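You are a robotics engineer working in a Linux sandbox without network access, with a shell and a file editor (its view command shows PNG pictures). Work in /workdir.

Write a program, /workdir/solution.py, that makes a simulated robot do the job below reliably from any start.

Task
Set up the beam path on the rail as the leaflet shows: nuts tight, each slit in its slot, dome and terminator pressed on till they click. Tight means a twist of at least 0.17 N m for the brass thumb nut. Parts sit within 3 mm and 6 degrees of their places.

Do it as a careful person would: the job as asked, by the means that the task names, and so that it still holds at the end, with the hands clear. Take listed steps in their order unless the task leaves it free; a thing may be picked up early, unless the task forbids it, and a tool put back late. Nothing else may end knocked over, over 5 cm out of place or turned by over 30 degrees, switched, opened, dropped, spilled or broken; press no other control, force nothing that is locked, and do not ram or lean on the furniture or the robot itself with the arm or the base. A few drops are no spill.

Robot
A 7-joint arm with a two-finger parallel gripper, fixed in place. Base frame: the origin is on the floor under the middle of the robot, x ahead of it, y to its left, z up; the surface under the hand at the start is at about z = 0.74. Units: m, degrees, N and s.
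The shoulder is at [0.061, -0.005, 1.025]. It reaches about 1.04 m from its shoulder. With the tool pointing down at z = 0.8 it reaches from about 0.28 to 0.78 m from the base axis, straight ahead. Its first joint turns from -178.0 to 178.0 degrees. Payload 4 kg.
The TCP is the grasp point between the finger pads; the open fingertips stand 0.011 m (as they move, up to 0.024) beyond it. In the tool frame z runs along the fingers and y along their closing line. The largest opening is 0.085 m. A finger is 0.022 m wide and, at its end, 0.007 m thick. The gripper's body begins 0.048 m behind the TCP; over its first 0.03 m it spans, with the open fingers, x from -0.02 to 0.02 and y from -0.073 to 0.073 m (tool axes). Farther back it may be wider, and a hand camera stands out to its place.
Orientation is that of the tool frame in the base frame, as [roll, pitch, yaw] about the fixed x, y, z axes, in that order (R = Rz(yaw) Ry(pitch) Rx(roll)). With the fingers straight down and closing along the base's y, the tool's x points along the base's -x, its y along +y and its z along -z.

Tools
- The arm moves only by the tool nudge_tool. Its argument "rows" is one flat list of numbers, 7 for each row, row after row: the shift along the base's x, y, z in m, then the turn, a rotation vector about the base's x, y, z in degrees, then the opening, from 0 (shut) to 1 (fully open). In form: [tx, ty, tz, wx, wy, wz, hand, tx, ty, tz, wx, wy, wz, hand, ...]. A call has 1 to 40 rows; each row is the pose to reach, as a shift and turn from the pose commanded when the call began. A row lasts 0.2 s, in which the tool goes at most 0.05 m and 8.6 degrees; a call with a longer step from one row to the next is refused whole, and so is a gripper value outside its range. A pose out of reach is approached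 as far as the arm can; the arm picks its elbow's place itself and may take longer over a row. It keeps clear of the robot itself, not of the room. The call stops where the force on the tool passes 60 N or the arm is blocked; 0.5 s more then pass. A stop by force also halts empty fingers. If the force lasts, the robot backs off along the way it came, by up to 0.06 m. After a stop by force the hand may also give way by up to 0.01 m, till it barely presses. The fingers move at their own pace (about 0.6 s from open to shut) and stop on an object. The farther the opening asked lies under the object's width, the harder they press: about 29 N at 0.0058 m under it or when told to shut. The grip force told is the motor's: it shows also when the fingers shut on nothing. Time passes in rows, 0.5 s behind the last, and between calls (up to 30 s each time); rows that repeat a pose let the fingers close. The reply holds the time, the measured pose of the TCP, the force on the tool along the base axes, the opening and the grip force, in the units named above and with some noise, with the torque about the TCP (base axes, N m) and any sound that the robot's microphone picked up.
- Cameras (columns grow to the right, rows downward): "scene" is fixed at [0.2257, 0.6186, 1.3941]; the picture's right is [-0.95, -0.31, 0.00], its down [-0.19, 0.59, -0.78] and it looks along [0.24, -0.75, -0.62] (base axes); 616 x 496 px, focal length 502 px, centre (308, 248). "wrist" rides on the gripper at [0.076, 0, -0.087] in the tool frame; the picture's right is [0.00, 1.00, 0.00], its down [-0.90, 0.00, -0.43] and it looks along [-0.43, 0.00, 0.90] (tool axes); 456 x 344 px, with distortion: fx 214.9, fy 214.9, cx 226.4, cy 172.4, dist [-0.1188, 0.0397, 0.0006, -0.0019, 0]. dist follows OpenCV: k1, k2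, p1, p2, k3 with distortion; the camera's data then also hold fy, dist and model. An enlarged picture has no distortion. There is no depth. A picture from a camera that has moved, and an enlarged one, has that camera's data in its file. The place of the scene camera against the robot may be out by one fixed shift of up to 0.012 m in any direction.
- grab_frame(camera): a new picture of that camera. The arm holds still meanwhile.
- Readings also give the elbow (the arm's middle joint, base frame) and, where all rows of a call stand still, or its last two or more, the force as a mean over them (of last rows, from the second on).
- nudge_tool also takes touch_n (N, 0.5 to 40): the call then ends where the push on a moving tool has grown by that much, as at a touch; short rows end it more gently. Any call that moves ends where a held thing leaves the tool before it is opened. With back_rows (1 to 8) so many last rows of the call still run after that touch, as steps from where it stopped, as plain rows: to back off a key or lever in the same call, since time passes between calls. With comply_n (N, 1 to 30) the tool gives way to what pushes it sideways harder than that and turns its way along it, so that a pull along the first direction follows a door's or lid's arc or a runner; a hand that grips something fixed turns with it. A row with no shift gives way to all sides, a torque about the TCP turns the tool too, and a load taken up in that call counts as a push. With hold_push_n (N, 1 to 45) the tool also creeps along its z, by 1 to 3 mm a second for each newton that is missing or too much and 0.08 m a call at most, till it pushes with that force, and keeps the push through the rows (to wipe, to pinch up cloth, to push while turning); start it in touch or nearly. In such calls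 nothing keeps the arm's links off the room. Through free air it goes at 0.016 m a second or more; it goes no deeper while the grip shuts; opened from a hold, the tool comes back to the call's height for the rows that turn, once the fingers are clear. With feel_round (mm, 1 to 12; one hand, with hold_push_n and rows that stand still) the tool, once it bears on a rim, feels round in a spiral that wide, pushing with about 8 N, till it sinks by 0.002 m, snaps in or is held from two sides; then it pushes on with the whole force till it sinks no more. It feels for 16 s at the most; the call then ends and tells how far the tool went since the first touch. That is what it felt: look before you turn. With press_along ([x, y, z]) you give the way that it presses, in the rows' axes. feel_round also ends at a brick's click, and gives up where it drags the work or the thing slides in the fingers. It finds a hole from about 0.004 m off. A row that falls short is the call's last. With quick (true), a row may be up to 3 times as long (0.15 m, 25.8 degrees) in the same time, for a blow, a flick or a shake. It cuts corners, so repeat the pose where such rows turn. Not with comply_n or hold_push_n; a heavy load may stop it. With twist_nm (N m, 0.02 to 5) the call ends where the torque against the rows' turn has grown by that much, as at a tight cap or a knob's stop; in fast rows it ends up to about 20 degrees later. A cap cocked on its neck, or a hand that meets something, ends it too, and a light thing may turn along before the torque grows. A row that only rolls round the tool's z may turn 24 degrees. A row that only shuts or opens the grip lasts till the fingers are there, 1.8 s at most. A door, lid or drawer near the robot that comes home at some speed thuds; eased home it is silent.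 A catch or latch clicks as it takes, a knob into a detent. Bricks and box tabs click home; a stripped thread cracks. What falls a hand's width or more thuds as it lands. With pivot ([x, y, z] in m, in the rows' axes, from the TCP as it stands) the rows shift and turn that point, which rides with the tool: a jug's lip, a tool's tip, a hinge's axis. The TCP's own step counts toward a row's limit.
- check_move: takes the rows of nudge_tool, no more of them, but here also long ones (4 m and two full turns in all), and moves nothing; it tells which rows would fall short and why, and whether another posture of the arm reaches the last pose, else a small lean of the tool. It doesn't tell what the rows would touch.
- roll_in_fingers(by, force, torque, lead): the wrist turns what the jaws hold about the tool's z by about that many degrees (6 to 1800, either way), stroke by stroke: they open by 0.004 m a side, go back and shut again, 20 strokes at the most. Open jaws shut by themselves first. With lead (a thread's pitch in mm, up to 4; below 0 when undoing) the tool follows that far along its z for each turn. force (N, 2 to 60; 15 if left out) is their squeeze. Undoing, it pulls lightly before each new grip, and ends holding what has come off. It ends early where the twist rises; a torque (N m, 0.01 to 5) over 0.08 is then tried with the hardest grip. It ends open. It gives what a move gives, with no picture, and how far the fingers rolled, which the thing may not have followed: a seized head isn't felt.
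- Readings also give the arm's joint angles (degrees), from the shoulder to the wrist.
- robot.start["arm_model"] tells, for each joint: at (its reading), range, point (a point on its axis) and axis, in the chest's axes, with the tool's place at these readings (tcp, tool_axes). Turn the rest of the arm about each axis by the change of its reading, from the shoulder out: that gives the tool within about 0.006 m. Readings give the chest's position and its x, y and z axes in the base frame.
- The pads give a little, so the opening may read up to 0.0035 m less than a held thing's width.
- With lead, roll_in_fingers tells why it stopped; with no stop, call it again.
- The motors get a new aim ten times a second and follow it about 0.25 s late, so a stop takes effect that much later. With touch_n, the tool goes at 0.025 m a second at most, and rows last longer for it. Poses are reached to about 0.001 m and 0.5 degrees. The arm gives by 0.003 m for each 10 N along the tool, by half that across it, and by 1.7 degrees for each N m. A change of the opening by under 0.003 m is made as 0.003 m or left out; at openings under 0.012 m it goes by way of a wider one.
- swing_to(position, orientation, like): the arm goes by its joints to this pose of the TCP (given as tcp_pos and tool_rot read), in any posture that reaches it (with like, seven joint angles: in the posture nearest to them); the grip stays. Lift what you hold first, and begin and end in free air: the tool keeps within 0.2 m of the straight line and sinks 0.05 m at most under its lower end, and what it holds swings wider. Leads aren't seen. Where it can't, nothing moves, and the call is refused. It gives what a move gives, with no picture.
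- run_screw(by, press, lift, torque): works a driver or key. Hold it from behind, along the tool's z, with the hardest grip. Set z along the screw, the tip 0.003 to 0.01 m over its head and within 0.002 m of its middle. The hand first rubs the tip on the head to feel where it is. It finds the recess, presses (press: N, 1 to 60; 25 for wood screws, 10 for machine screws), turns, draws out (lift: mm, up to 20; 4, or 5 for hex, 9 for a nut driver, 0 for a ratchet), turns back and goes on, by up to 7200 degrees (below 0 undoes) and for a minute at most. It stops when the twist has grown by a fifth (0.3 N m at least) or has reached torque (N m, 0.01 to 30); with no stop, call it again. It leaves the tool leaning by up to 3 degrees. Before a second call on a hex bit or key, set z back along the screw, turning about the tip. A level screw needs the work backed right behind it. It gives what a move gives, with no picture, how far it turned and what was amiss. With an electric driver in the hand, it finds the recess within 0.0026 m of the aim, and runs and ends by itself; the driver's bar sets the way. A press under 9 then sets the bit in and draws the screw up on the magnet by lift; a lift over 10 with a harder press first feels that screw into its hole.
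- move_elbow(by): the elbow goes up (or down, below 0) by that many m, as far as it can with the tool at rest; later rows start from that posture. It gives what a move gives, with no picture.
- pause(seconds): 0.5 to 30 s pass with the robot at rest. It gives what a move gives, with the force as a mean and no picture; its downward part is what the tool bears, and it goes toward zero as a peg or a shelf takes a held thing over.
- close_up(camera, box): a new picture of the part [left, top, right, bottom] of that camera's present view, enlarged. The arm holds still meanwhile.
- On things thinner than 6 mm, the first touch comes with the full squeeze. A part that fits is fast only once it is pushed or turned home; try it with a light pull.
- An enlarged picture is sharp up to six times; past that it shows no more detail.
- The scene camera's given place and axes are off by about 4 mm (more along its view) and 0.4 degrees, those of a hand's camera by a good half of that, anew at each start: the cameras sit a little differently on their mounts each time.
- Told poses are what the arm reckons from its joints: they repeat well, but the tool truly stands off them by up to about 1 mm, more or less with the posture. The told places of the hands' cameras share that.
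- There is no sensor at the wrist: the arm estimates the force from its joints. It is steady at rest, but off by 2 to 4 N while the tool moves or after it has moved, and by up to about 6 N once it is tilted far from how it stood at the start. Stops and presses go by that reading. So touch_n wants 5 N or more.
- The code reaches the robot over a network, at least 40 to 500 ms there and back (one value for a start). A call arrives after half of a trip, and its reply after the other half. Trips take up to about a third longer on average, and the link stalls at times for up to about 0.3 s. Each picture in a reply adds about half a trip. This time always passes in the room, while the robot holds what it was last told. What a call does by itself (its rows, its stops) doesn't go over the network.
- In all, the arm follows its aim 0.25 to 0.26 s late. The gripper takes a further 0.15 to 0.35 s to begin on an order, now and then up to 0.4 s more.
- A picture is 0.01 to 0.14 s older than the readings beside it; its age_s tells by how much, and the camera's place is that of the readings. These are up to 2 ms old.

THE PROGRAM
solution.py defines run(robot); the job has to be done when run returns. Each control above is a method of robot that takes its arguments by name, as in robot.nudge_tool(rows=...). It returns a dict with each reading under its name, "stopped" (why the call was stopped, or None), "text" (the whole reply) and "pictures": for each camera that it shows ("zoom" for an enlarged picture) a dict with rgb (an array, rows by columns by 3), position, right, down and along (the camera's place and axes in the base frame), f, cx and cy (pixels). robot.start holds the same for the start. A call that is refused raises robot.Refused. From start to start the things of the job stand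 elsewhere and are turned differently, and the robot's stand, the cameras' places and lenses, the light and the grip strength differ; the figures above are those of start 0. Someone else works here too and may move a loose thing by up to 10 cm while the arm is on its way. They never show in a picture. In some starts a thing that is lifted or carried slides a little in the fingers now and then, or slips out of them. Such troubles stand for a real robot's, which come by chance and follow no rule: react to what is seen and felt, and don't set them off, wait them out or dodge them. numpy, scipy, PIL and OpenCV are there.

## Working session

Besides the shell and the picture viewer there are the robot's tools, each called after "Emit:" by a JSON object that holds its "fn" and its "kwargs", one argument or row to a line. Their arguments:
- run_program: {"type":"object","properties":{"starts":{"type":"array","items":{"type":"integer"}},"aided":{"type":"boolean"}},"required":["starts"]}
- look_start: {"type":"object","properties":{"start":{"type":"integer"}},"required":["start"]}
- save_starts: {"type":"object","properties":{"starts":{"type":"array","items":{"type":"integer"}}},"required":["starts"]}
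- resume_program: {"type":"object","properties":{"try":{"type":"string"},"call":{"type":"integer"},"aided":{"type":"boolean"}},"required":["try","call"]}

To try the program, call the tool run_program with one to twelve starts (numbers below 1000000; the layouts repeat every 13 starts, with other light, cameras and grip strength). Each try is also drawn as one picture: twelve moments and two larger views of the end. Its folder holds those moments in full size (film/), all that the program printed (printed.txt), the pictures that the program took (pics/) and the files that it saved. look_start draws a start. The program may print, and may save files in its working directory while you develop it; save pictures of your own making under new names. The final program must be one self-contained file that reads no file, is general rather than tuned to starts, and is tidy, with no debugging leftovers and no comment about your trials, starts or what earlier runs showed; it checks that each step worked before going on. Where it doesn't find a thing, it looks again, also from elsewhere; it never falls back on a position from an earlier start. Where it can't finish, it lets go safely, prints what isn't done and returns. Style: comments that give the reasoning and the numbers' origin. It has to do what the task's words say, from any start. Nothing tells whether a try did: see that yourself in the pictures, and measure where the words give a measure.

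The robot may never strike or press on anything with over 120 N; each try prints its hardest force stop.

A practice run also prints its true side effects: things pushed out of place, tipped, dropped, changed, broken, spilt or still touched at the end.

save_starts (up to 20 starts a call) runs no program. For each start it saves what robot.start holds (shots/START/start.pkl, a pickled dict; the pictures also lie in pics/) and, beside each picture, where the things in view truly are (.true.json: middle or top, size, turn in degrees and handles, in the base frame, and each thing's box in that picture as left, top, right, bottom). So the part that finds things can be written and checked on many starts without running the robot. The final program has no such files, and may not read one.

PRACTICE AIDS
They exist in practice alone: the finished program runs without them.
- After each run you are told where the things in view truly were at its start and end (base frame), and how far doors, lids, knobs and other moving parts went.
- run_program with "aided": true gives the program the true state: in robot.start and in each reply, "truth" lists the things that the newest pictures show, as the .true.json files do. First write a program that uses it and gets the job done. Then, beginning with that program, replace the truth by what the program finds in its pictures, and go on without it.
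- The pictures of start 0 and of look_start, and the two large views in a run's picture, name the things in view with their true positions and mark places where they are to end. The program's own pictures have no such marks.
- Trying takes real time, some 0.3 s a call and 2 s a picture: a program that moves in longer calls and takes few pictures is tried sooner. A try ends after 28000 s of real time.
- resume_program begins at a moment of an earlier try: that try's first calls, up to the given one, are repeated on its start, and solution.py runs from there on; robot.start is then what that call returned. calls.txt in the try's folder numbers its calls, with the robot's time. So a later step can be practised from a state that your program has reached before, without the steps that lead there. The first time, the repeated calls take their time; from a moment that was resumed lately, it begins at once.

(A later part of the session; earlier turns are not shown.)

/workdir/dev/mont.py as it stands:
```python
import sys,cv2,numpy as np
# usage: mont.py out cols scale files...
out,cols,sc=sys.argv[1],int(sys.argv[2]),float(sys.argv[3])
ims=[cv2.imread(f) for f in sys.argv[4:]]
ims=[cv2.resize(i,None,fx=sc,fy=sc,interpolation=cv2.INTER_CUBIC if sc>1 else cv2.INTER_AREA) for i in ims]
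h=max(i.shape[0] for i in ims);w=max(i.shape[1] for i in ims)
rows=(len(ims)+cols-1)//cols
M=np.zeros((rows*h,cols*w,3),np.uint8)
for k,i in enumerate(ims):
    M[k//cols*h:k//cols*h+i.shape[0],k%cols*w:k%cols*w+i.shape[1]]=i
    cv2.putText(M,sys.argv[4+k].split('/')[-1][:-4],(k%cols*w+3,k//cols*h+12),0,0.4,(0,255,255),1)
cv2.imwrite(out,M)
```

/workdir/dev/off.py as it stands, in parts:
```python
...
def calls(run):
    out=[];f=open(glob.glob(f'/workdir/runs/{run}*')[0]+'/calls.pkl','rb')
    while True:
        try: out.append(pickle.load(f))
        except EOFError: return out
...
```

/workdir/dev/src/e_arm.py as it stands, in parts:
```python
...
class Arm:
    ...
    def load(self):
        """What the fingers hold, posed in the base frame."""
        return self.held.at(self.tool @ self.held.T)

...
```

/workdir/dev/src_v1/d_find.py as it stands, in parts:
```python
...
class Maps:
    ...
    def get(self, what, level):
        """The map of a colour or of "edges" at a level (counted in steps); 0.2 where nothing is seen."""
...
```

```bash
cd /workdir; grep -v "elbow\|candidates" runs/013_start0/log.txt | cut -c1-210 | sed 's/the force on the tool changed by as much as was asked.*got//'
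```

```text
[160 0s] STATE powder
[160 9s] take powder cost 3.61 lean in part 0 lean 14 tip [0. 0. 6.] 35 47
[163 20s] confirm powder was 0.683 now 0.696 moved [-0.4  0.9  0. ] 1.35
[165 26s]   at grasp: touched False [ 0.4 -0.  -0.6] 0.174 joints [-21.2  44.7  21.4 102.6  -5.3  26.2 -50.3] force [0.  0.8 1. ]
[166 29s]   width 35.5 of 35 force [0.  1.  1.2]
[167 30s]   held powder support 0.85 of 123 mm like 0.73 change in tool [0.3 0.5 0.1] [ 0.1  0.9 -0.1]
[170 44s]   held powder support 0.93 of 123 mm like 0.78 change in tool [-0.4 -0.4 -0.2] [ 0.1  0.  -0.1]
[171 45s] rail support 0.74 moved [-0.7 -1.8 -0.2] 0.049
[173 47s]   held powder support 0.88 of 123 mm like 0.76 change in tool [-0.  -0.  -0.1] [ 0.  -0.  -0.1]
[174 48s] rail support 0.736 moved [-0.3 -0.4 -0.1] 0.134
[175 49s]   lined up [ 0.2 -0.  10. ] joints [-16.4  45.8  -6.1  81.9   5.5  53.2   5. ] force [0.  1.1 0.7]
[176 53s]   touched False off seat [-0.4  0.5  3.8] force [-0.7  1.5  1.9]
[179 56s] rail support 0.739 moved [ 0.3 -0.  -0.1] 0.0218
[179 56s] confirm powder was 0.43 now 0.721 moved [-0.4  0.1  2.7] 0.818
[179 56s]   check powder True misfit [0.516 2.722 0.776]
[179 56s] STATE dome
[179 56s] take dome cost 1.73 lean in part 0 lean 0 tip [0.  0.  1.5] 24.8 36.8
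[181 61s] confirm dome was 0.775 now 0.668 moved [ 0.5  0.3 -0. ] 0.267
[183 66s]   at grasp: touched False [-0.7  0.  -0.6] 0.226 joints [-55.4  54.7  -5.1  71.7   5.4  53.9  38.2] force [0.9 1.2 1.1]
[184 69s]   width 24.6 of 24.8 force [0.7 1.2 1.1]
[185 70s]   held dome support 0.89 of 57 mm like 0.66 change in tool [-0.1  0.6  0.6] [-0.3 -0.1  0.1]
[188 89s]   held dome support 0.86 of 57 mm like 0.66 change in tool [-0.3  0.4 -0.1] [-0.2 -0.1  0. ]
[189 89s] rail support 0.708 moved [-0.5 -0.7  0.2] 0.124
[191 92s]   held dome support 0.87 of 57 mm like 0.67 change in tool [ 0.2 -0.2  0.1] [-0.1  0.1 -0. ]
[192 93s] rail support 0.484 moved [0.  0.8 0.3] 0.262
[193 94s]   lined up [ 0.4 -0.  19.1] joints [  4.6  41.1  -3.   79.2   1.6  59.2 -26.6] force [-0.6 -0.4  1. ]
[194 103s]   touched True off seat [-0.5  0.4  1.8] force [-0.2  0.   2.4]
[195 105s]   press [0.5 0.6 1.8] [0.  0.2 3.7] 24.6 None []
[196 107s]   press [0.6 0.7 1.7] [-0.3  0.   5.4] 24.6 None []
[197 110s]   press [0.6 0.7 1.6] [-1.4 -0.1  8.6] 24.6 None []
[198 112s]   press [0.7 0.8 1.6] [-0.5  0.3  9.5] 24.6 None []
[199 115s]   press [0.7 0.9 1.5] [-0.9  0.2 11.3] 24.6 None []
[200 117s]   press [0.7 0.9 1.4] [-1.7  0.  12.9] 24.6 None []
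[201 120s]   press [0.1 0.6 0.6] [-3.  -0.2 13.8] 24.6 None []
[202 122s]   press [0.1 0.6 0.6] [-5.3  0.4 16.8] 24.6 None []
[203 124s]   press [0.1 0.5 0.6] [-5.8  0.3 18.5] 24.6 None []
[204 127s]   press [0.2 0.5 0.6] [-6.2  0.3 20.1] 24.6 None []
[205 130s]   press [0.2 0.6 0.5] [-6.9  0.2 21.5] 24.6 None []
[206 132s]   press [0.2 0.6 0.5] [-7.6  0.3 23.3] 24.6 None []
[207 135s]   press [0.2 0.6 0.5] [-8.3  0.  24.9] 24.6 None []
[208 138s]   press [0.2 0.6 0.3] [-9.4 -0.2 28. ] 24.6 None []
[209 140s]   press [0.4 0.5 0.1] [-10.1  -0.3  29.2] 24.6 None []
[210 143s]   press [ 0.5  0.6 -1.1] [-8.9 -1.3 30.2] 24.6 None []
[211 146s]   press [ 0.5  0.5 -1.1] [-8.1 -0.7 31. ] 24.6 None []
[212 149s]   press [ 0.5  0.6 -1.1] [-8.5 -0.8 32.7] 24.6 None []
[215 159s] TROUBLE the arm fell short of its aim
[215 160s] take dome cost 2.06 lean in part 0 lean 0 tip [0.  0.  4.5] 24.8 36.8
[216 163s] TROUBLE the arm fell short of its aim
[216 164s] take dome cost 2.06 lean in part 0 lean 0 tip [0.  0.  4.5] 24.8 36.8
[217 168s] TROUBLE the arm fell short of its aim
[217 168s] take dome cost 2.06 lean in part 0 lean 0 tip [0.  0.  4.5] 24.8 36.8
[218 170s] TROUBLE the arm fell short of its aim
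[218 170s] STATE screen
[218 170s] take screen cost 2.21 lean in part 0 lean 1 tip [ 0.  0. 31.] 10 22
[220 173s] confirm screen was 0.447 now 0.601 moved [ 0.5 -0.8 -0. ] 0.384
[222 177s]   at grasp: touched False [-0.2  0.1 -4.7] 0.403 joints [ 19.5  45.3  -6.1  87.2   6.7  47.6 -28.2] force [0.8 0.  1.8]
[223 179s]   width 10.1 of 10 force [0.7 1.2 1.6]
[224 179s]   held screen support 0.71 of 20 mm like 0.70 change in tool [0.4 1.  0.9] [0.  0.1 0.3]
[227 192s]   held screen support 0.55 of 20 mm like 0.70 change in tool [-0.  -0.5  0.4] [0.4 0.4 0. ]
[228 193s] rail support 0.758 moved [ 0.6  0.3 -0.2] 0.198
[230 196s]   held screen support 0.61 of 20 mm like 0.70 change in tool [-0.   0.   0.8] [-0.1  1.2 -0. ]
[231 197s] rail support 0.722 moved [-0.3 -0.3 -0.1] 0.0342
[232 199s]   lined up [-0.4  0.2 20. ] joints [-13.6  50.5  -3.5  67.    3.5  64.2   6.8] force [ 0.5 -0.3  0.6]
[233 208s]   touched True off seat [-0.1  0.3  2.5] force [1.1 0.3 0.4]
[236 213s] rail support 0.735 moved [-0.1  0.2 -0.1] 0.019
[236 213s] confirm screen was 0.43 now 0.673 moved [-0.5 -0.1  1.3] 2.37
[236 213s]   check screen True misfit [0.543 2.455 2.374]
[236 213s] STATE terminator
[236 213s] take terminator cost 1.7 lean in part 0 lean 0 tip [ 0.  0. 10.] 15.2 27.2
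[238 219s] confirm terminator was 0.514 now 0.552 moved [0.  0.7 0. ] 0.441
[240 223s]   at grasp: touched False [ 0.1 -0.1 -0.4] 0.51 joints [-44.8  60.   26.   60.9 -25.3  63.9 -66.3] force [-0.4 -0.2  3. ]
[241 225s]   width 14.8 of 15.2 force [-0.8  0.1  2.6]
[242 225s]   held terminator support 0.69 of 50 mm like 0.48 change in tool [0.2 0.6 0.2] [-0.3  0.1  0.1]
[245 234s]   held terminator support 0.76 of 54 mm like 0.47 change in tool [-0.   0.5  0.2] [-0.2 -0.1  0.2]
[246 235s] rail support 0.772 moved [ 0.8  1.7 -0. ] 0.167
[248 237s]   held terminator support 0.70 of 53 mm like 0.45 change in tool [-0.3  0.4 -0.2] [-0.1 -0.1  0.1]
[249 238s] rail support 0.76 moved [0.3 0.4 0.2] 0.088
[250 240s]   lined up [-0.4  0.4  9.4] joints [-23.5  49.   15.1  65.6 -12.8  66.4 -40.7] force [0.4 0.2 1.7]
[251 248s]   touched True off seat [ 0.5 -0.8  1.3] force [1.1 0.  1.8]
[252 250s]   press [-0.5 -0.4  1.3] [-0.9  0.2  3.4] 14.8 None []
[253 252s]   press [-0.5 -0.5  1.4] [-1.7  0.4  5.1] 14.8 None []
[254 254s]   press [-0.4 -0.4  1.4] [-1.4  1.   7.6] 14.8 None []
[255 256s]   press [-0.4 -0.4  1.4] [-1.9  1.4  9.2] 14.8 None []
[256 257s]   press [-0.3 -0.5  1.4] [-2.3  1.6 10.6] 14.8 None []
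[257 259s]   press [-0.3 -0.5  1.4] [-2.7  1.8 11.9] 14.8 None []
[258 261s]   press [-0.3 -0.5  1.4] [-3.2  2.1 13.6] 14.8 None []
[259 264s]   press [-0.3 -0.5  1.4] [-4.1  2.9 16.3] 14.8 None []
[260 266s]   press [-0.3 -0.5  1.4] [-4.8  3.1 18. ] 14.8 None []
[261 268s]   press [-0.3 -0.6  1.4] [-5.   3.5 19.3] 14.8 None []
[262 270s]   press [-0.3 -0.7  1.4] [-5.7  3.6 20.7] 14.8 None []
[263 272s]   press [-0.2 -0.8  1.4] [-6.2  3.8 22. ] 14.8 None []
[264 274s]   press [-0.3 -0.8  1.3] [-6.8  3.6 24.7] 14.8 None []
[265 276s]   press [-0.2 -0.8  1.3] [-7.4  3.9 26.2] 14.8 None []
[266 277s]   press [-0.2 -1.   1.1] [-7.7  4.  27.2] 14.8 None []
[267 279s]   press [-0.  -1.3  0.8] [-8.2  4.2 28.1] 14.8 None []
[268 281s]   press [-0.3 -1.3 -0.4] [-8.4  4.5 28.5] 14.8 None []
[269 283s]   press [-0.1 -1.8 -1.6] [-10.    4.5  29.1] 14.8 None []
[272 290s] TROUBLE the arm fell short of its aim
[272 290s] take terminator cost 1.74 lean in part 0 lean 0 tip [ 0.  0. 10.] 15.2 27.2
[273 292s] TROUBLE the arm fell short of its aim
[273 293s] take terminator cost 1.74 lean in part 0 lean 0 tip [ 0.  0. 10.] 15.2 27.2
[274 295s] TROUBLE the arm fell short of its aim
[274 295s] take terminator cost 1.74 lean in part 0 lean 0 tip [ 0.  0. 10.] 15.2 27.2
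[275 299s] TROUBLE the arm fell short of its aim
[275 299s] STATE nut
[275 300s] take nut cost 2.29 lean in part 0 lean 1 tip [0. 0. 4.] 24.8 36.8
[277 306s] confirm nut was 0.696 now 0.676 moved [-0.2  0.7 -0.1] 0.876
[279 311s]   at grasp: touched False [ 0.3  0.4 -5.4] 0.417 joints [-49.7  61.8  30.3  61.  -27.9  64.3 -71.6] force [ 0.  -0.2  1.9]
[280 313s]   width 25 of 24.8 force [1.5 0.9 2.2]
[281 313s]   held nut support 0.85 of 74 mm like 0.67 change in tool [-0.2  0.9  1.3] [0.4 0.9 0. ]
[282 317s] TROUBLE the nut part can't be put in as it is held
[284 333s]   parked at [ 0.  -0.  -0.4] [ 0.  -0.5  1.9]
[287 336s] confirm nut was 0.43 now 0.691 moved [ 0.3 -0.3 -0. ] 0.199
[287 337s] take nut cost 2.29 lean in part 0 lean 1 tip [0. 0. 4.] 24.8 36.8
[290 341s] confirm nut was 0.68 now 0.677 moved [-0.6  0.5 -0.1] 0.858
[292 345s]   at grasp: touched False [-0.4  0.4 -0.6] 0.342 joints [-45.7  51.9  23.7  81.3 -22.3  52.  -45.2] force [1.6 0.1 3.4]
[293 347s]   width 25.4 of 24.8 force [1.3 0.2 2.2]
[294 347s]   held nut support 0.88 of 73 mm like 0.67 change in tool [0.2 1.4 1.3] [0.4 0.6 0.1]
[297 359s]   held nut support 0.85 of 73 mm like 0.61 change in tool [-0.5 -0.   0. ] [ 0.2  0.1 -0. ]
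[298 360s] rail support 0.809 moved [-0.3 -0.9 -0. ] 0.1
[300 363s]   held nut support 0.87 of 74 mm like 0.64 change in tool [-0.1 -0.2  0.4] [ 0.3 -0.2 -0. ]
[301 364s] rail support 0.779 moved [-0.1  0.2  0.1] 0.158
[302 366s]   lined up [-0.3 -0.5 11.5] joints [-32.3  47.1   1.   81.1   0.1  51.8  14.5] force [0.8 1.4 0.1]
[303 374s]   touched True off seat [-0.5  0.8  6.8] force [1.3 0.6 0. ]
[303 374s] sector -40 15
[304 377s] stroke 15 stop None z 6.9 F [ 3.4  1.5 -0.9] w 25 ['clock: 532.5', 'moment: [-0.13, 0.14, 0.01]']
[309 388s] stroke 70 stop None z 6.7 F [-1.   1.6  0.6] w 25 ['clock: 538.7', 'moment: [0.19, -0.12, -0.01]']
[314 400s] stroke 125 stop None z 6.5 F [-1.7  2.6  0.8] w 25 ['clock: 544.1', 'moment: [0.06, -0.17, -0.1]']
[319 412s] stroke 147 stop stopped in row 3: the torque grew by the amount asked; the commanded pose is now the measured one z 6.3 F [-1.1 -1.   0.6] w 24.6 ['clock: 549.6', 'moment: [-0.13, -0.15, -0.16]']
[324 432s] stroke 195 stop stopped in row 13: the torque grew by the amount asked; the commanded pose is now the measured one z 6 F [0.4 0.2 0.7] w 24.6 ['clock: 556.8', 'moment: [-0.05, 0.12, -0.05]']
[329 451s] now at -10
[332 454s] rail support 0.801 moved [-0.   0.1  0.1] 0.0687
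[332 454s] confirm nut was 0.43 now 0.602 moved [-0.6  0.8  4.2] 0.859
[332 454s]   check nut True misfit [0.987 4.151 0.855]
[332 454s] STATE end
```

```bash
cd /workdir; python3 - <<'EOF'
import re
for l in open('runs/013_start0/calls.log'):
    n=int(l.split()[0])
    if n in (194,201,209,210,211,212,213,214,215,216,251,267,268,269,270,271,272) or 303<=n<=330:
        l=re.sub(r'elbow:.*?\]\] ?','',l); l=re.sub(r'joint angles: \[.*?, ([-\d.]+)\]',r'j7 \1',l)
        print(l.strip()[:400])
EOF
grep -i "sound\|click" runs/013_start0/calls.log | cut -c1-50; cat runs/013_start0/printed.txt | tail
```

```text
194 nudge_tool {'rows': 23, 'touch_n': 8} | clock: 352.4 ; tcp_pos: [0.6064, 0.065, 0.8567] ; tool_rot: [-179.3, -0.2, -18.9] ; force: [-0.2, 0.0, 2.4] ; moment: [0.01, 0.03, -0.06] ; grip_width: 0.0246 ; grasp_force: 28.4 ; j7 -26.6 ; ; stopped in row 21: the force on the tool changed by as much as was asked; the commanded pose now lies on the row's line, as far along as the tool got
201 nudge_tool {'rows': 1} | clock: 357.8 ; tcp_pos: [0.606, 0.0651, 0.8555] ; tool_rot: [-179.3, -0.4, -19.0] ; force: [-3.0, -0.2, 13.8] ; moment: [-0.01, 0.11, -0.09] ; grip_width: 0.0246 ; grasp_force: 28.6 ; j7 -26.7 ; ; heard: snap
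209 nudge_tool {'rows': 1} | clock: 363.9 ; tcp_pos: [0.6062, 0.065, 0.855] ; tool_rot: [-179.2, -0.6, -18.9] ; force: [-10.1, -0.3, 29.2] ; moment: [-0.08, 0.2, -0.08] ; grip_width: 0.0246 ; grasp_force: 29.0 ; j7 -26.7 ;
210 nudge_tool {'rows': 1} | clock: 364.7 ; tcp_pos: [0.6064, 0.0652, 0.8538] ; tool_rot: [-179.4, -0.5, -18.9] ; force: [-8.9, -1.3, 30.2] ; moment: [-0.11, 0.25, -0.04] ; grip_width: 0.0246 ; grasp_force: 28.6 ; j7 -26.9 ;
211 nudge_tool {'rows': 1} | clock: 365.5 ; tcp_pos: [0.6064, 0.0651, 0.8538] ; tool_rot: [-179.4, -0.5, -18.9] ; force: [-8.1, -0.7, 31.0] ; moment: [-0.12, 0.31, -0.03] ; grip_width: 0.0246 ; grasp_force: 28.8 ; j7 -26.8 ;
212 nudge_tool {'rows': 1} | clock: 366.2 ; tcp_pos: [0.6064, 0.0652, 0.8538] ; tool_rot: [-179.4, -0.5, -18.8] ; force: [-8.5, -0.8, 32.7] ; moment: [-0.15, 0.36, -0.02] ; grip_width: 0.0246 ; grasp_force: 28.7 ; j7 -26.8 ;
213 nudge_tool {'rows': 1} | clock: 367.0 ; tcp_pos: [0.6064, 0.0652, 0.8537] ; tool_rot: [-179.5, -0.4, -18.8] ; force: [-8.3, -0.7, 33.0] ; mean force: [-8.35, -0.74, 32.64] ; moment: [-0.17, 0.38, -0.02] ; grip_width: 0.0246 ; grasp_force: 29.0 ; j7 -26.8 ;
214 nudge_tool {'rows': 1} | clock: 369.0 ; tcp_pos: [0.6064, 0.0652, 0.8537] ; tool_rot: [-179.6, -0.4, -18.9] ; force: [-0.3, -0.4, 2.0] ; mean force: [-0.34, -0.26, 2.11] ; moment: [0.12, -0.03, -0.07] ; grip_width: 0.0343 ; grasp_force: 0.0 ; j7 -26.9 ;
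215 nudge_tool {'rows': 6} | clock: 370.8 ; tcp_pos: [0.6061, 0.0643, 0.8855] ; tool_rot: [-179.4, -0.1, -18.9] ; force: [0.7, 1.1, 0.2] ; moment: [-0.14, 0.07, -0.16] ; grip_width: 0.0343 ; grasp_force: 0.0 ; j7 -26.4 ;
216 nudge_tool {'rows': 17} | clock: 375.4 ; tcp_pos: [0.6061, 0.0645, 0.8963] ; tool_rot: [-179.4, 0.1, -79.0] ; force: [-0.2, 0.1, 0.9] ; mean force: [-0.15, 0.1, 0.97] ; moment: [0.0, -0.08, -0.07] ; grip_width: 0.0374 ; grasp_force: 0.1 ; j7 -78.2 ;
251 nudge_tool {'rows': 15, 'touch_n': 8} | clock: 443.9 ; tcp_pos: [0.5829, -0.307, 0.8574] ; tool_rot: [-179.5, 0.0, -79.4] ; force: [1.1, 0.0, 1.8] ; moment: [0.01, 0.09, -0.03] ; grip_width: 0.0148 ; grasp_force: 28.6 ; j7 -40.6 ; ; heard: snap ; stopped in row 13: the force on the tool changed by as much as was asked; the commanded pose now lies on the row's line, as far along as the tool got
267 nudge_tool {'rows': 1} | clock: 456.3 ; tcp_pos: [0.5834, -0.3077, 0.8569] ; tool_rot: [-179.1, -0.4, -79.4] ; force: [-8.2, 4.2, 28.1] ; moment: [0.04, 0.28, -0.04] ; grip_width: 0.0148 ; grasp_force: 28.3 ; j7 -40.5 ;
268 nudge_tool {'rows': 1} | clock: 457.0 ; tcp_pos: [0.5832, -0.3077, 0.8557] ; tool_rot: [-179.2, -0.4, -79.4] ; force: [-8.4, 4.5, 28.5] ; moment: [0.01, 0.27, -0.05] ; grip_width: 0.0148 ; grasp_force: 28.9 ; j7 -40.5 ;
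269 nudge_tool {'rows': 1} | clock: 457.8 ; tcp_pos: [0.5834, -0.3082, 0.8545] ; tool_rot: [-179.2, -0.4, -79.4] ; force: [-10.0, 4.5, 29.1] ; moment: [-0.02, 0.3, -0.03] ; grip_width: 0.0148 ; grasp_force: 28.7 ; j7 -40.5 ;
270 nudge_tool {'rows': 1} | clock: 458.6 ; tcp_pos: [0.5834, -0.3082, 0.8545] ; tool_rot: [-179.2, -0.4, -79.4] ; force: [-9.8, 4.5, 29.1] ; mean force: [-9.92, 4.47, 29.07] ; moment: [-0.01, 0.33, -0.04] ; grip_width: 0.0148 ; grasp_force: 29.3 ; j7 -40.6 ;
271 nudge_tool {'rows': 1} | clock: 460.6 ; tcp_pos: [0.5834, -0.3079, 0.8545] ; tool_rot: [-179.3, -0.5, -79.4] ; force: [0.4, 0.6, 0.7] ; mean force: [0.19, 0.46, 0.88] ; moment: [-0.05, -0.02, -0.04] ; grip_width: 0.0246 ; grasp_force: 0.2 ; j7 -40.6 ;
272 nudge_tool {'rows': 6} | clock: 462.4 ; tcp_pos: [0.5838, -0.3068, 0.8864] ; tool_rot: [-179.3, -0.1, -79.4] ; force: [-1.3, 0.3, -0.4] ; moment: [-0.06, -0.1, -0.09] ; grip_width: 0.0246 ; grasp_force: 0.1 ; j7 -41.0 ;
303 nudge_tool {'rows': 17, 'touch_n': 8} | clock: 531.7 ; tcp_pos: [0.5254, -0.3029, 0.8026] ; tool_rot: [179.3, 0.2, -18.5] ; force: [1.3, 0.6, 0.0] ; moment: [-0.08, 0.05, -0.01] ; grip_width: 0.025 ; grasp_force: 28.5 ; j7 14.4 ; ; stopped in row 10: the force on the tool changed by as much as was asked; the commanded pose now lies on the row's line, as far along as the tool got
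304 nudge_tool {'rows': 1, 'twist_nm': 0.1} | clock: 532.5 ; tcp_pos: [0.5254, -0.303, 0.8026] ; tool_rot: [179.5, 0.1, -33.5] ; force: [3.4, 1.5, -0.9] ; moment: [-0.13, 0.14, 0.01] ; grip_width: 0.025 ; grasp_force: 28.3 ; j7 7.5 ;
305 nudge_tool {'rows': 1} | clock: 534.0 ; tcp_pos: [0.525, -0.3032, 0.8024] ; tool_rot: [179.3, 0.2, -33.6] ; force: [0.7, 0.7, -1.2] ; mean force: [1.55, 0.65, -1.23] ; moment: [-0.18, 0.11, 0.02] ; grip_width: 0.0308 ; grasp_force: 0.1 ; j7 7.3 ;
306 nudge_tool {'rows': 3} | clock: 535.4 ; tcp_pos: [0.5253, -0.3033, 0.8025] ; tool_rot: [179.7, 0.9, 21.8] ; force: [-0.5, -0.6, 1.2] ; moment: [0.08, -0.04, -0.01] ; grip_width: 0.0308 ; grasp_force: 0.0 ; j7 34.3 ;
307 nudge_tool {'rows': 1} | clock: 536.5 ; tcp_pos: [0.5252, -0.303, 0.8026] ; tool_rot: [179.8, 0.9, 21.7] ; force: [-0.6, 0.2, 1.0] ; moment: [0.02, 0.0, -0.03] ; grip_width: 0.025 ; grasp_force: 29.0 ; j7 34.4 ;
308 nudge_tool {'rows': 1} | clock: 537.3 ; tcp_pos: [0.5252, -0.303, 0.8026] ; tool_rot: [179.8, 0.9, 21.7] ; force: [-0.6, 0.2, 0.9] ; mean force: [-0.64, 0.29, 0.94] ; moment: [0.05, 0.01, -0.02] ; grip_width: 0.025 ; grasp_force: 28.3 ; j7 34.4 ;
309 nudge_tool {'rows': 3, 'twist_nm': 0.1} | clock: 538.7 ; tcp_pos: [0.5252, -0.3027, 0.8024] ; tool_rot: [179.4, 0.4, -33.8] ; force: [-1.0, 1.6, 0.6] ; moment: [0.19, -0.12, -0.01] ; grip_width: 0.025 ; grasp_force: 28.2 ; j7 6.8 ;
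310 nudge_tool {'rows': 1} | clock: 539.9 ; tcp_pos: [0.5252, -0.3028, 0.8025] ; tool_rot: [179.0, 0.0, -33.8] ; force: [0.4, 0.8, 0.4] ; mean force: [-0.17, 1.1, 0.48] ; moment: [-0.04, 0.01, -0.08] ; grip_width: 0.0308 ; grasp_force: 0.0 ; j7 6.6 ;
311 nudge_tool {'rows': 3} | clock: 541.1 ; tcp_pos: [0.5252, -0.3033, 0.8027] ; tool_rot: [179.5, 1.0, 21.7] ; force: [-0.4, 1.3, 0.4] ; moment: [-0.12, -0.1, 0.02] ; grip_width: 0.0308 ; grasp_force: 0.1 ; j7 34.1 ;
312 nudge_tool {'rows': 1} | clock: 542.1 ; tcp_pos: [0.5249, -0.303, 0.8024] ; tool_rot: [179.6, 1.0, 21.6] ; force: [-1.0, 1.7, 0.7] ; moment: [0.0, -0.03, 0.03] ; grip_width: 0.025 ; grasp_force: 28.7 ; j7 34.1 ;
313 nudge_tool {'rows': 1} | clock: 542.9 ; tcp_pos: [0.5249, -0.303, 0.8024] ; tool_rot: [179.6, 1.0, 21.6] ; force: [-1.0, 2.0, 0.7] ; mean force: [-0.96, 1.84, 0.76] ; moment: [-0.02, -0.02, 0.03] ; grip_width: 0.025 ; grasp_force: 28.2 ; j7 34.1 ;
314 nudge_tool {'rows': 3, 'twist_nm': 0.1} | clock: 544.1 ; tcp_pos: [0.5249, -0.3026, 0.8022] ; tool_rot: [179.4, 0.3, -33.6] ; force: [-1.7, 2.6, 0.8] ; moment: [0.06, -0.17, -0.1] ; grip_width: 0.025 ; grasp_force: 29.0 ; j7 7.1 ;
315 nudge_tool {'rows': 1} | clock: 545.3 ; tcp_pos: [0.5253, -0.3036, 0.8024] ; tool_rot: [179.1, -0.1, -33.6] ; force: [-0.6, 1.2, -0.1] ; mean force: [-1.05, 1.97, 0.3] ; moment: [-0.32, -0.12, -0.08] ; grip_width: 0.0308 ; grasp_force: 0.1 ; j7 6.9 ;
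316 nudge_tool {'rows': 3} | clock: 546.5 ; tcp_pos: [0.525, -0.3034, 0.8025] ; tool_rot: [179.5, 0.9, 21.7] ; force: [-0.3, 0.7, -0.2] ; moment: [-0.16, 0.03, -0.2] ; grip_width: 0.0308 ; grasp_force: 0.1 ; j7 34.2 ;
317 nudge_tool {'rows': 1} | clock: 547.7 ; tcp_pos: [0.5256, -0.3029, 0.8021] ; tool_rot: [179.7, 0.9, 21.5] ; force: [-0.8, 0.8, 0.8] ; moment: [-0.12, -0.03, -0.21] ; grip_width: 0.0246 ; grasp_force: 28.3 ; j7 34.2 ;
318 nudge_tool {'rows': 1} | clock: 548.5 ; tcp_pos: [0.5256, -0.3029, 0.8021] ; tool_rot: [179.7, 0.9, 21.5] ; force: [-0.9, 0.9, 0.8] ; mean force: [-0.99, 0.84, 0.87] ; moment: [-0.12, -0.03, -0.21] ; grip_width: 0.0246 ; grasp_force: 28.2 ; j7 34.2 ;
319 nudge_tool {'rows': 3, 'twist_nm': 0.1} | clock: 549.6 ; tcp_pos: [0.5255, -0.303, 0.802] ; tool_rot: [179.6, 0.6, -0.7] ; force: [-1.1, -1.0, 0.6] ; moment: [-0.13, -0.15, -0.16] ; grip_width: 0.0246 ; grasp_force: 28.9 ; j7 22.8 ; ; stopped in row 3: the torque grew by the amount asked; the commanded pose is now the measured one
320 nudge_tool {'rows': 1} | clock: 550.8 ; tcp_pos: [0.5254, -0.303, 0.802] ; tool_rot: [179.7, 0.5, -0.7] ; force: [-1.3, 0.0, 0.5] ; mean force: [-1.03, -0.16, 0.8] ; moment: [-0.03, -0.2, -0.14] ; grip_width: 0.0316 ; grasp_force: 0.1 ; j7 22.8 ;
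321 nudge_tool {'rows': 1} | clock: 551.6 ; tcp_pos: [0.5253, -0.3032, 0.8021] ; tool_rot: [-180.0, 0.7, 21.9] ; force: [0.6, 0.3, 0.5] ; moment: [-0.09, 0.06, -0.22] ; grip_width: 0.0316 ; grasp_force: 0.0 ; j7 34.7 ;
322 nudge_tool {'rows': 1} | clock: 552.8 ; tcp_pos: [0.5252, -0.3031, 0.8019] ; tool_rot: [180.0, 0.7, 21.5] ; force: [1.0, -0.4, 0.9] ; moment: [-0.26, 0.07, -0.19] ; grip_width: 0.0246 ; grasp_force: 29.5 ; j7 34.4 ;
323 nudge_tool {'rows': 1} | clock: 553.6 ; tcp_pos: [0.5252, -0.3031, 0.8019] ; tool_rot: [180.0, 0.7, 21.5] ; force: [0.9, -0.7, 0.8] ; mean force: [0.99, -0.6, 0.94] ; moment: [-0.28, 0.05, -0.19] ; grip_width: 0.0246 ; grasp_force: 28.5 ; j7 34.4 ;
324 nudge_tool {'rows': 14, 'twist_nm': 0.2} | clock: 556.8 ; tcp_pos: [0.5251, -0.303, 0.8017] ; tool_rot: [179.7, 0.3, -25.8] ; force: [0.4, 0.2, 0.7] ; moment: [-0.05, 0.12, -0.05] ; grip_width: 0.0246 ; grasp_force: 28.1 ; j7 -4.3 ; ; stopped in row 13: the torque grew by the amount asked; the commanded pose is now the measured one
325 nudge_tool {'rows': 1} | clock: 558.0 ; tcp_pos: [0.5251, -0.303, 0.8017] ; tool_rot: [179.7, 0.3, -25.8] ; force: [0.1, 0.1, 0.6] ; mean force: [0.14, 0.07, 0.57] ; moment: [-0.02, 0.1, -0.02] ; grip_width: 0.0316 ; grasp_force: 0.1 ; j7 -4.3 ;
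326 nudge_tool {'rows': 3} | clock: 559.2 ; tcp_pos: [0.5253, -0.3032, 0.8016] ; tool_rot: [179.9, 0.4, 21.8] ; force: [-0.5, 1.1, 0.5] ; moment: [-0.2, -0.09, -0.03] ; grip_width: 0.0316 ; grasp_force: 0.0 ; j7 22.7 ;
327 nudge_tool {'rows': 1} | clock: 560.3 ; tcp_pos: [0.5249, -0.3032, 0.8022] ; tool_rot: [179.9, 0.4, 21.6] ; force: [-0.5, 1.1, 0.3] ; moment: [-0.13, -0.1, -0.06] ; grip_width: 0.025 ; grasp_force: 29.0 ; j7 22.8 ;
328 nudge_tool {'rows': 1} | clock: 561.1 ; tcp_pos: [0.5249, -0.3032, 0.8022] ; tool_rot: [179.9, 0.4, 21.6] ; force: [-0.5, 1.1, 0.5] ; mean force: [-0.43, 1.18, 0.39] ; moment: [-0.13, -0.11, -0.06] ; grip_width: 0.025 ; grasp_force: 28.9 ; j7 22.8 ;
329 roll_in_fingers {'by': 30, 'lead': 1.0, 'torque': 0.25} | clock: 566.3 ; tcp_pos: [0.5249, -0.3031, 0.8022] ; tool_rot: [179.9, 0.4, -8.5] ; force: [0.4, 0.7, 0.7] ; mean force: [0.33, 0.63, 0.54] ; moment: [-0.16, 0.08, -0.18] ; grip_width: 0.0378 ; grasp_force: 0.3 ; j7 0.6 ; ; fingers rolled: 30.0 ; strokes: 1
330 nudge_tool {'rows': 1} | clock: 567.5 ; tcp_pos: [0.5249, -0.3031, 0.8022] ; tool_rot: [179.9, 0.4, -8.5] ; force: [0.3, 0.7, 0.6] ; mean force: [0.39, 0.65, 0.63] ; moment: [-0.16, 0.07, -0.18] ; grip_width: 0.0347 ; grasp_force: 0.0 ; j7 0.6 ;
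```

```bash
cd /workdir/runs/013_start0; python3 ../../dev/mont.py ../../pics/m.png 3 1 o179*confirm.jpg o192*over.jpg o236*confirm.jpg o249*over.jpg o332*confirm.jpg; ls film
```

```text
00_283s.png
01_298s.png
02_314s.png
03_352s.png
04_375s.png
05_395s.png
06_423s.png
07_446s.png
08_473s.png
09_529s.png
10_558s.png
11_570s.png
```

View /workdir/pics/m.png

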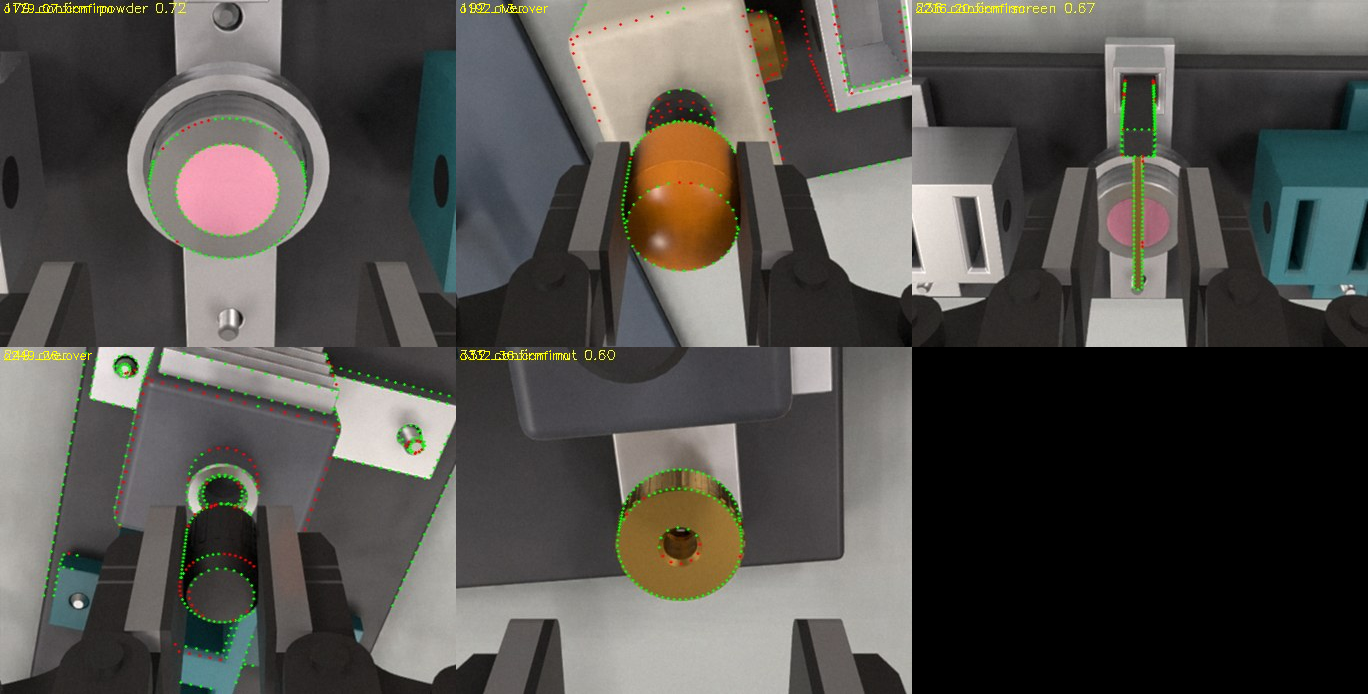

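```bash
cd /workdir; python3 - <<'EOF'
import pickle
f=open('runs/013_start0/calls.pkl','rb')
while True:
    try: n,a,r=pickle.load(f)
    except EOFError: break
    if isinstance(r,dict) and ('snap' in r.get('text','') or n=='roll_in_fingers'): print(n,{k:v for k,v in r.items() if k not in('text','pictures','chest axes','joint angles')})
EOF
grep -ho "heard: [^;]*" runs/*/calls.log | sort | uniq -c; grep -i "touched" runs/010_start0/log.txt | cut -c1-110
```

```text
nudge_tool {'stopped': None, 'clock': 357.8, 'tcp_pos': [0.606, 0.0651, 0.8555], 'tool_rot': [-179.3, -0.4, -19.0], 'force': [-3.0, -0.2, 13.8], 'moment': [-0.01, 0.11, -0.09], 'grip_width': 0.0246, 'grasp_force': 28.6, 'elbow': [0.3431, 0.019, 1.3359], "joints allow a turn about the tool's z of": [190.0, -240.0], 'chest position': [-0.0002, -0.0, 1.0247], 'heard': 'snap'}
nudge_tool {'stopped': "stopped in row 13: the force on the tool changed by as much as was asked; the commanded pose now lies on the row's line, as far along as the tool got", 'clock': 443.9, 'tcp_pos': [0.5829, -0.307, 0.8574], 'tool_rot': [-179.5, 0.0, -79.4], 'force': [1.1, 0.0, 1.8], 'moment': [0.01, 0.09, -0.03], 'grip_width': 0.0148, 'grasp_force': 28.6, 'elbow': [0.352, -0.1331, 1.2962], "joints allow a turn about the tool's z of": [160.0, -250.0], 'chest position': [-0.0001, 0.0, 1.0249], 'heard': 'snap', 'stopped in row 13': "the force on the tool changed by as much as was asked; the commanded pose now lies on the row's line, as far along as the tool got"}
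roll_in_fingers {'stopped': None, 'clock': 566.3, 'tcp_pos': [0.5249, -0.3031, 0.8022], 'tool_rot': [179.9, 0.4, -8.5], 'force': [0.4, 0.7, 0.7], 'mean force': [0.33, 0.63, 0.54], 'moment': [-0.16, 0.08, -0.18], 'grip_width': 0.0378, 'grasp_force': 0.3, 'elbow': [0.264, -0.2662, 1.2789], 'chest position': [-0.0, 0.0001, 1.0248], 'fingers rolled': 30.0, 'strokes': 1}
      1 heard: snap
      1 heard: snap 
[62 153s]   at grasp: touched False [ 0.8 -0.  -0.4] 0.238 joints [ 36.8  38.9   4.7 101.6  -4.9  39.7  60.7] 
[77 179s]   touched True off seat [0.4 0.1 0.1] force [ 0.8  1.  -0.5] stopped in row 21: the force on the too
[88 191s]   at grasp: touched False [ 0.9 -0.5  0.1] 0.324 joints [ 39.1  38.5  24.8 112.8 -27.5  34.3   4. ] 
[103 215s]   touched True off seat [-0.4  0.1  0.8] force [1.5 0.2 1.6] stopped in row 20: the force on the to
[114 228s]   at grasp: touched False [0.1 0.1 0.3] 0.278 joints [28.8 52.5  6.8 70.5 -7.1 58.  68.8] force [ 0
[129 255s]   touched True off seat [-0.3 -0.1  0.5] force [-0.7 -0.2 -0.9] stopped in row 21: the force on the
[141 270s]   at grasp: touched False [-0.3 -0.2  0.2] 0.079 joints [ 42.8  55.2  51.1  82.1 -45.1  64.3 -74.3]
[156 297s]   touched True off seat [-0.6 -0.   0.4] force [-0.4 -1.9 -1. ] stopped in row 21: the force on the
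```

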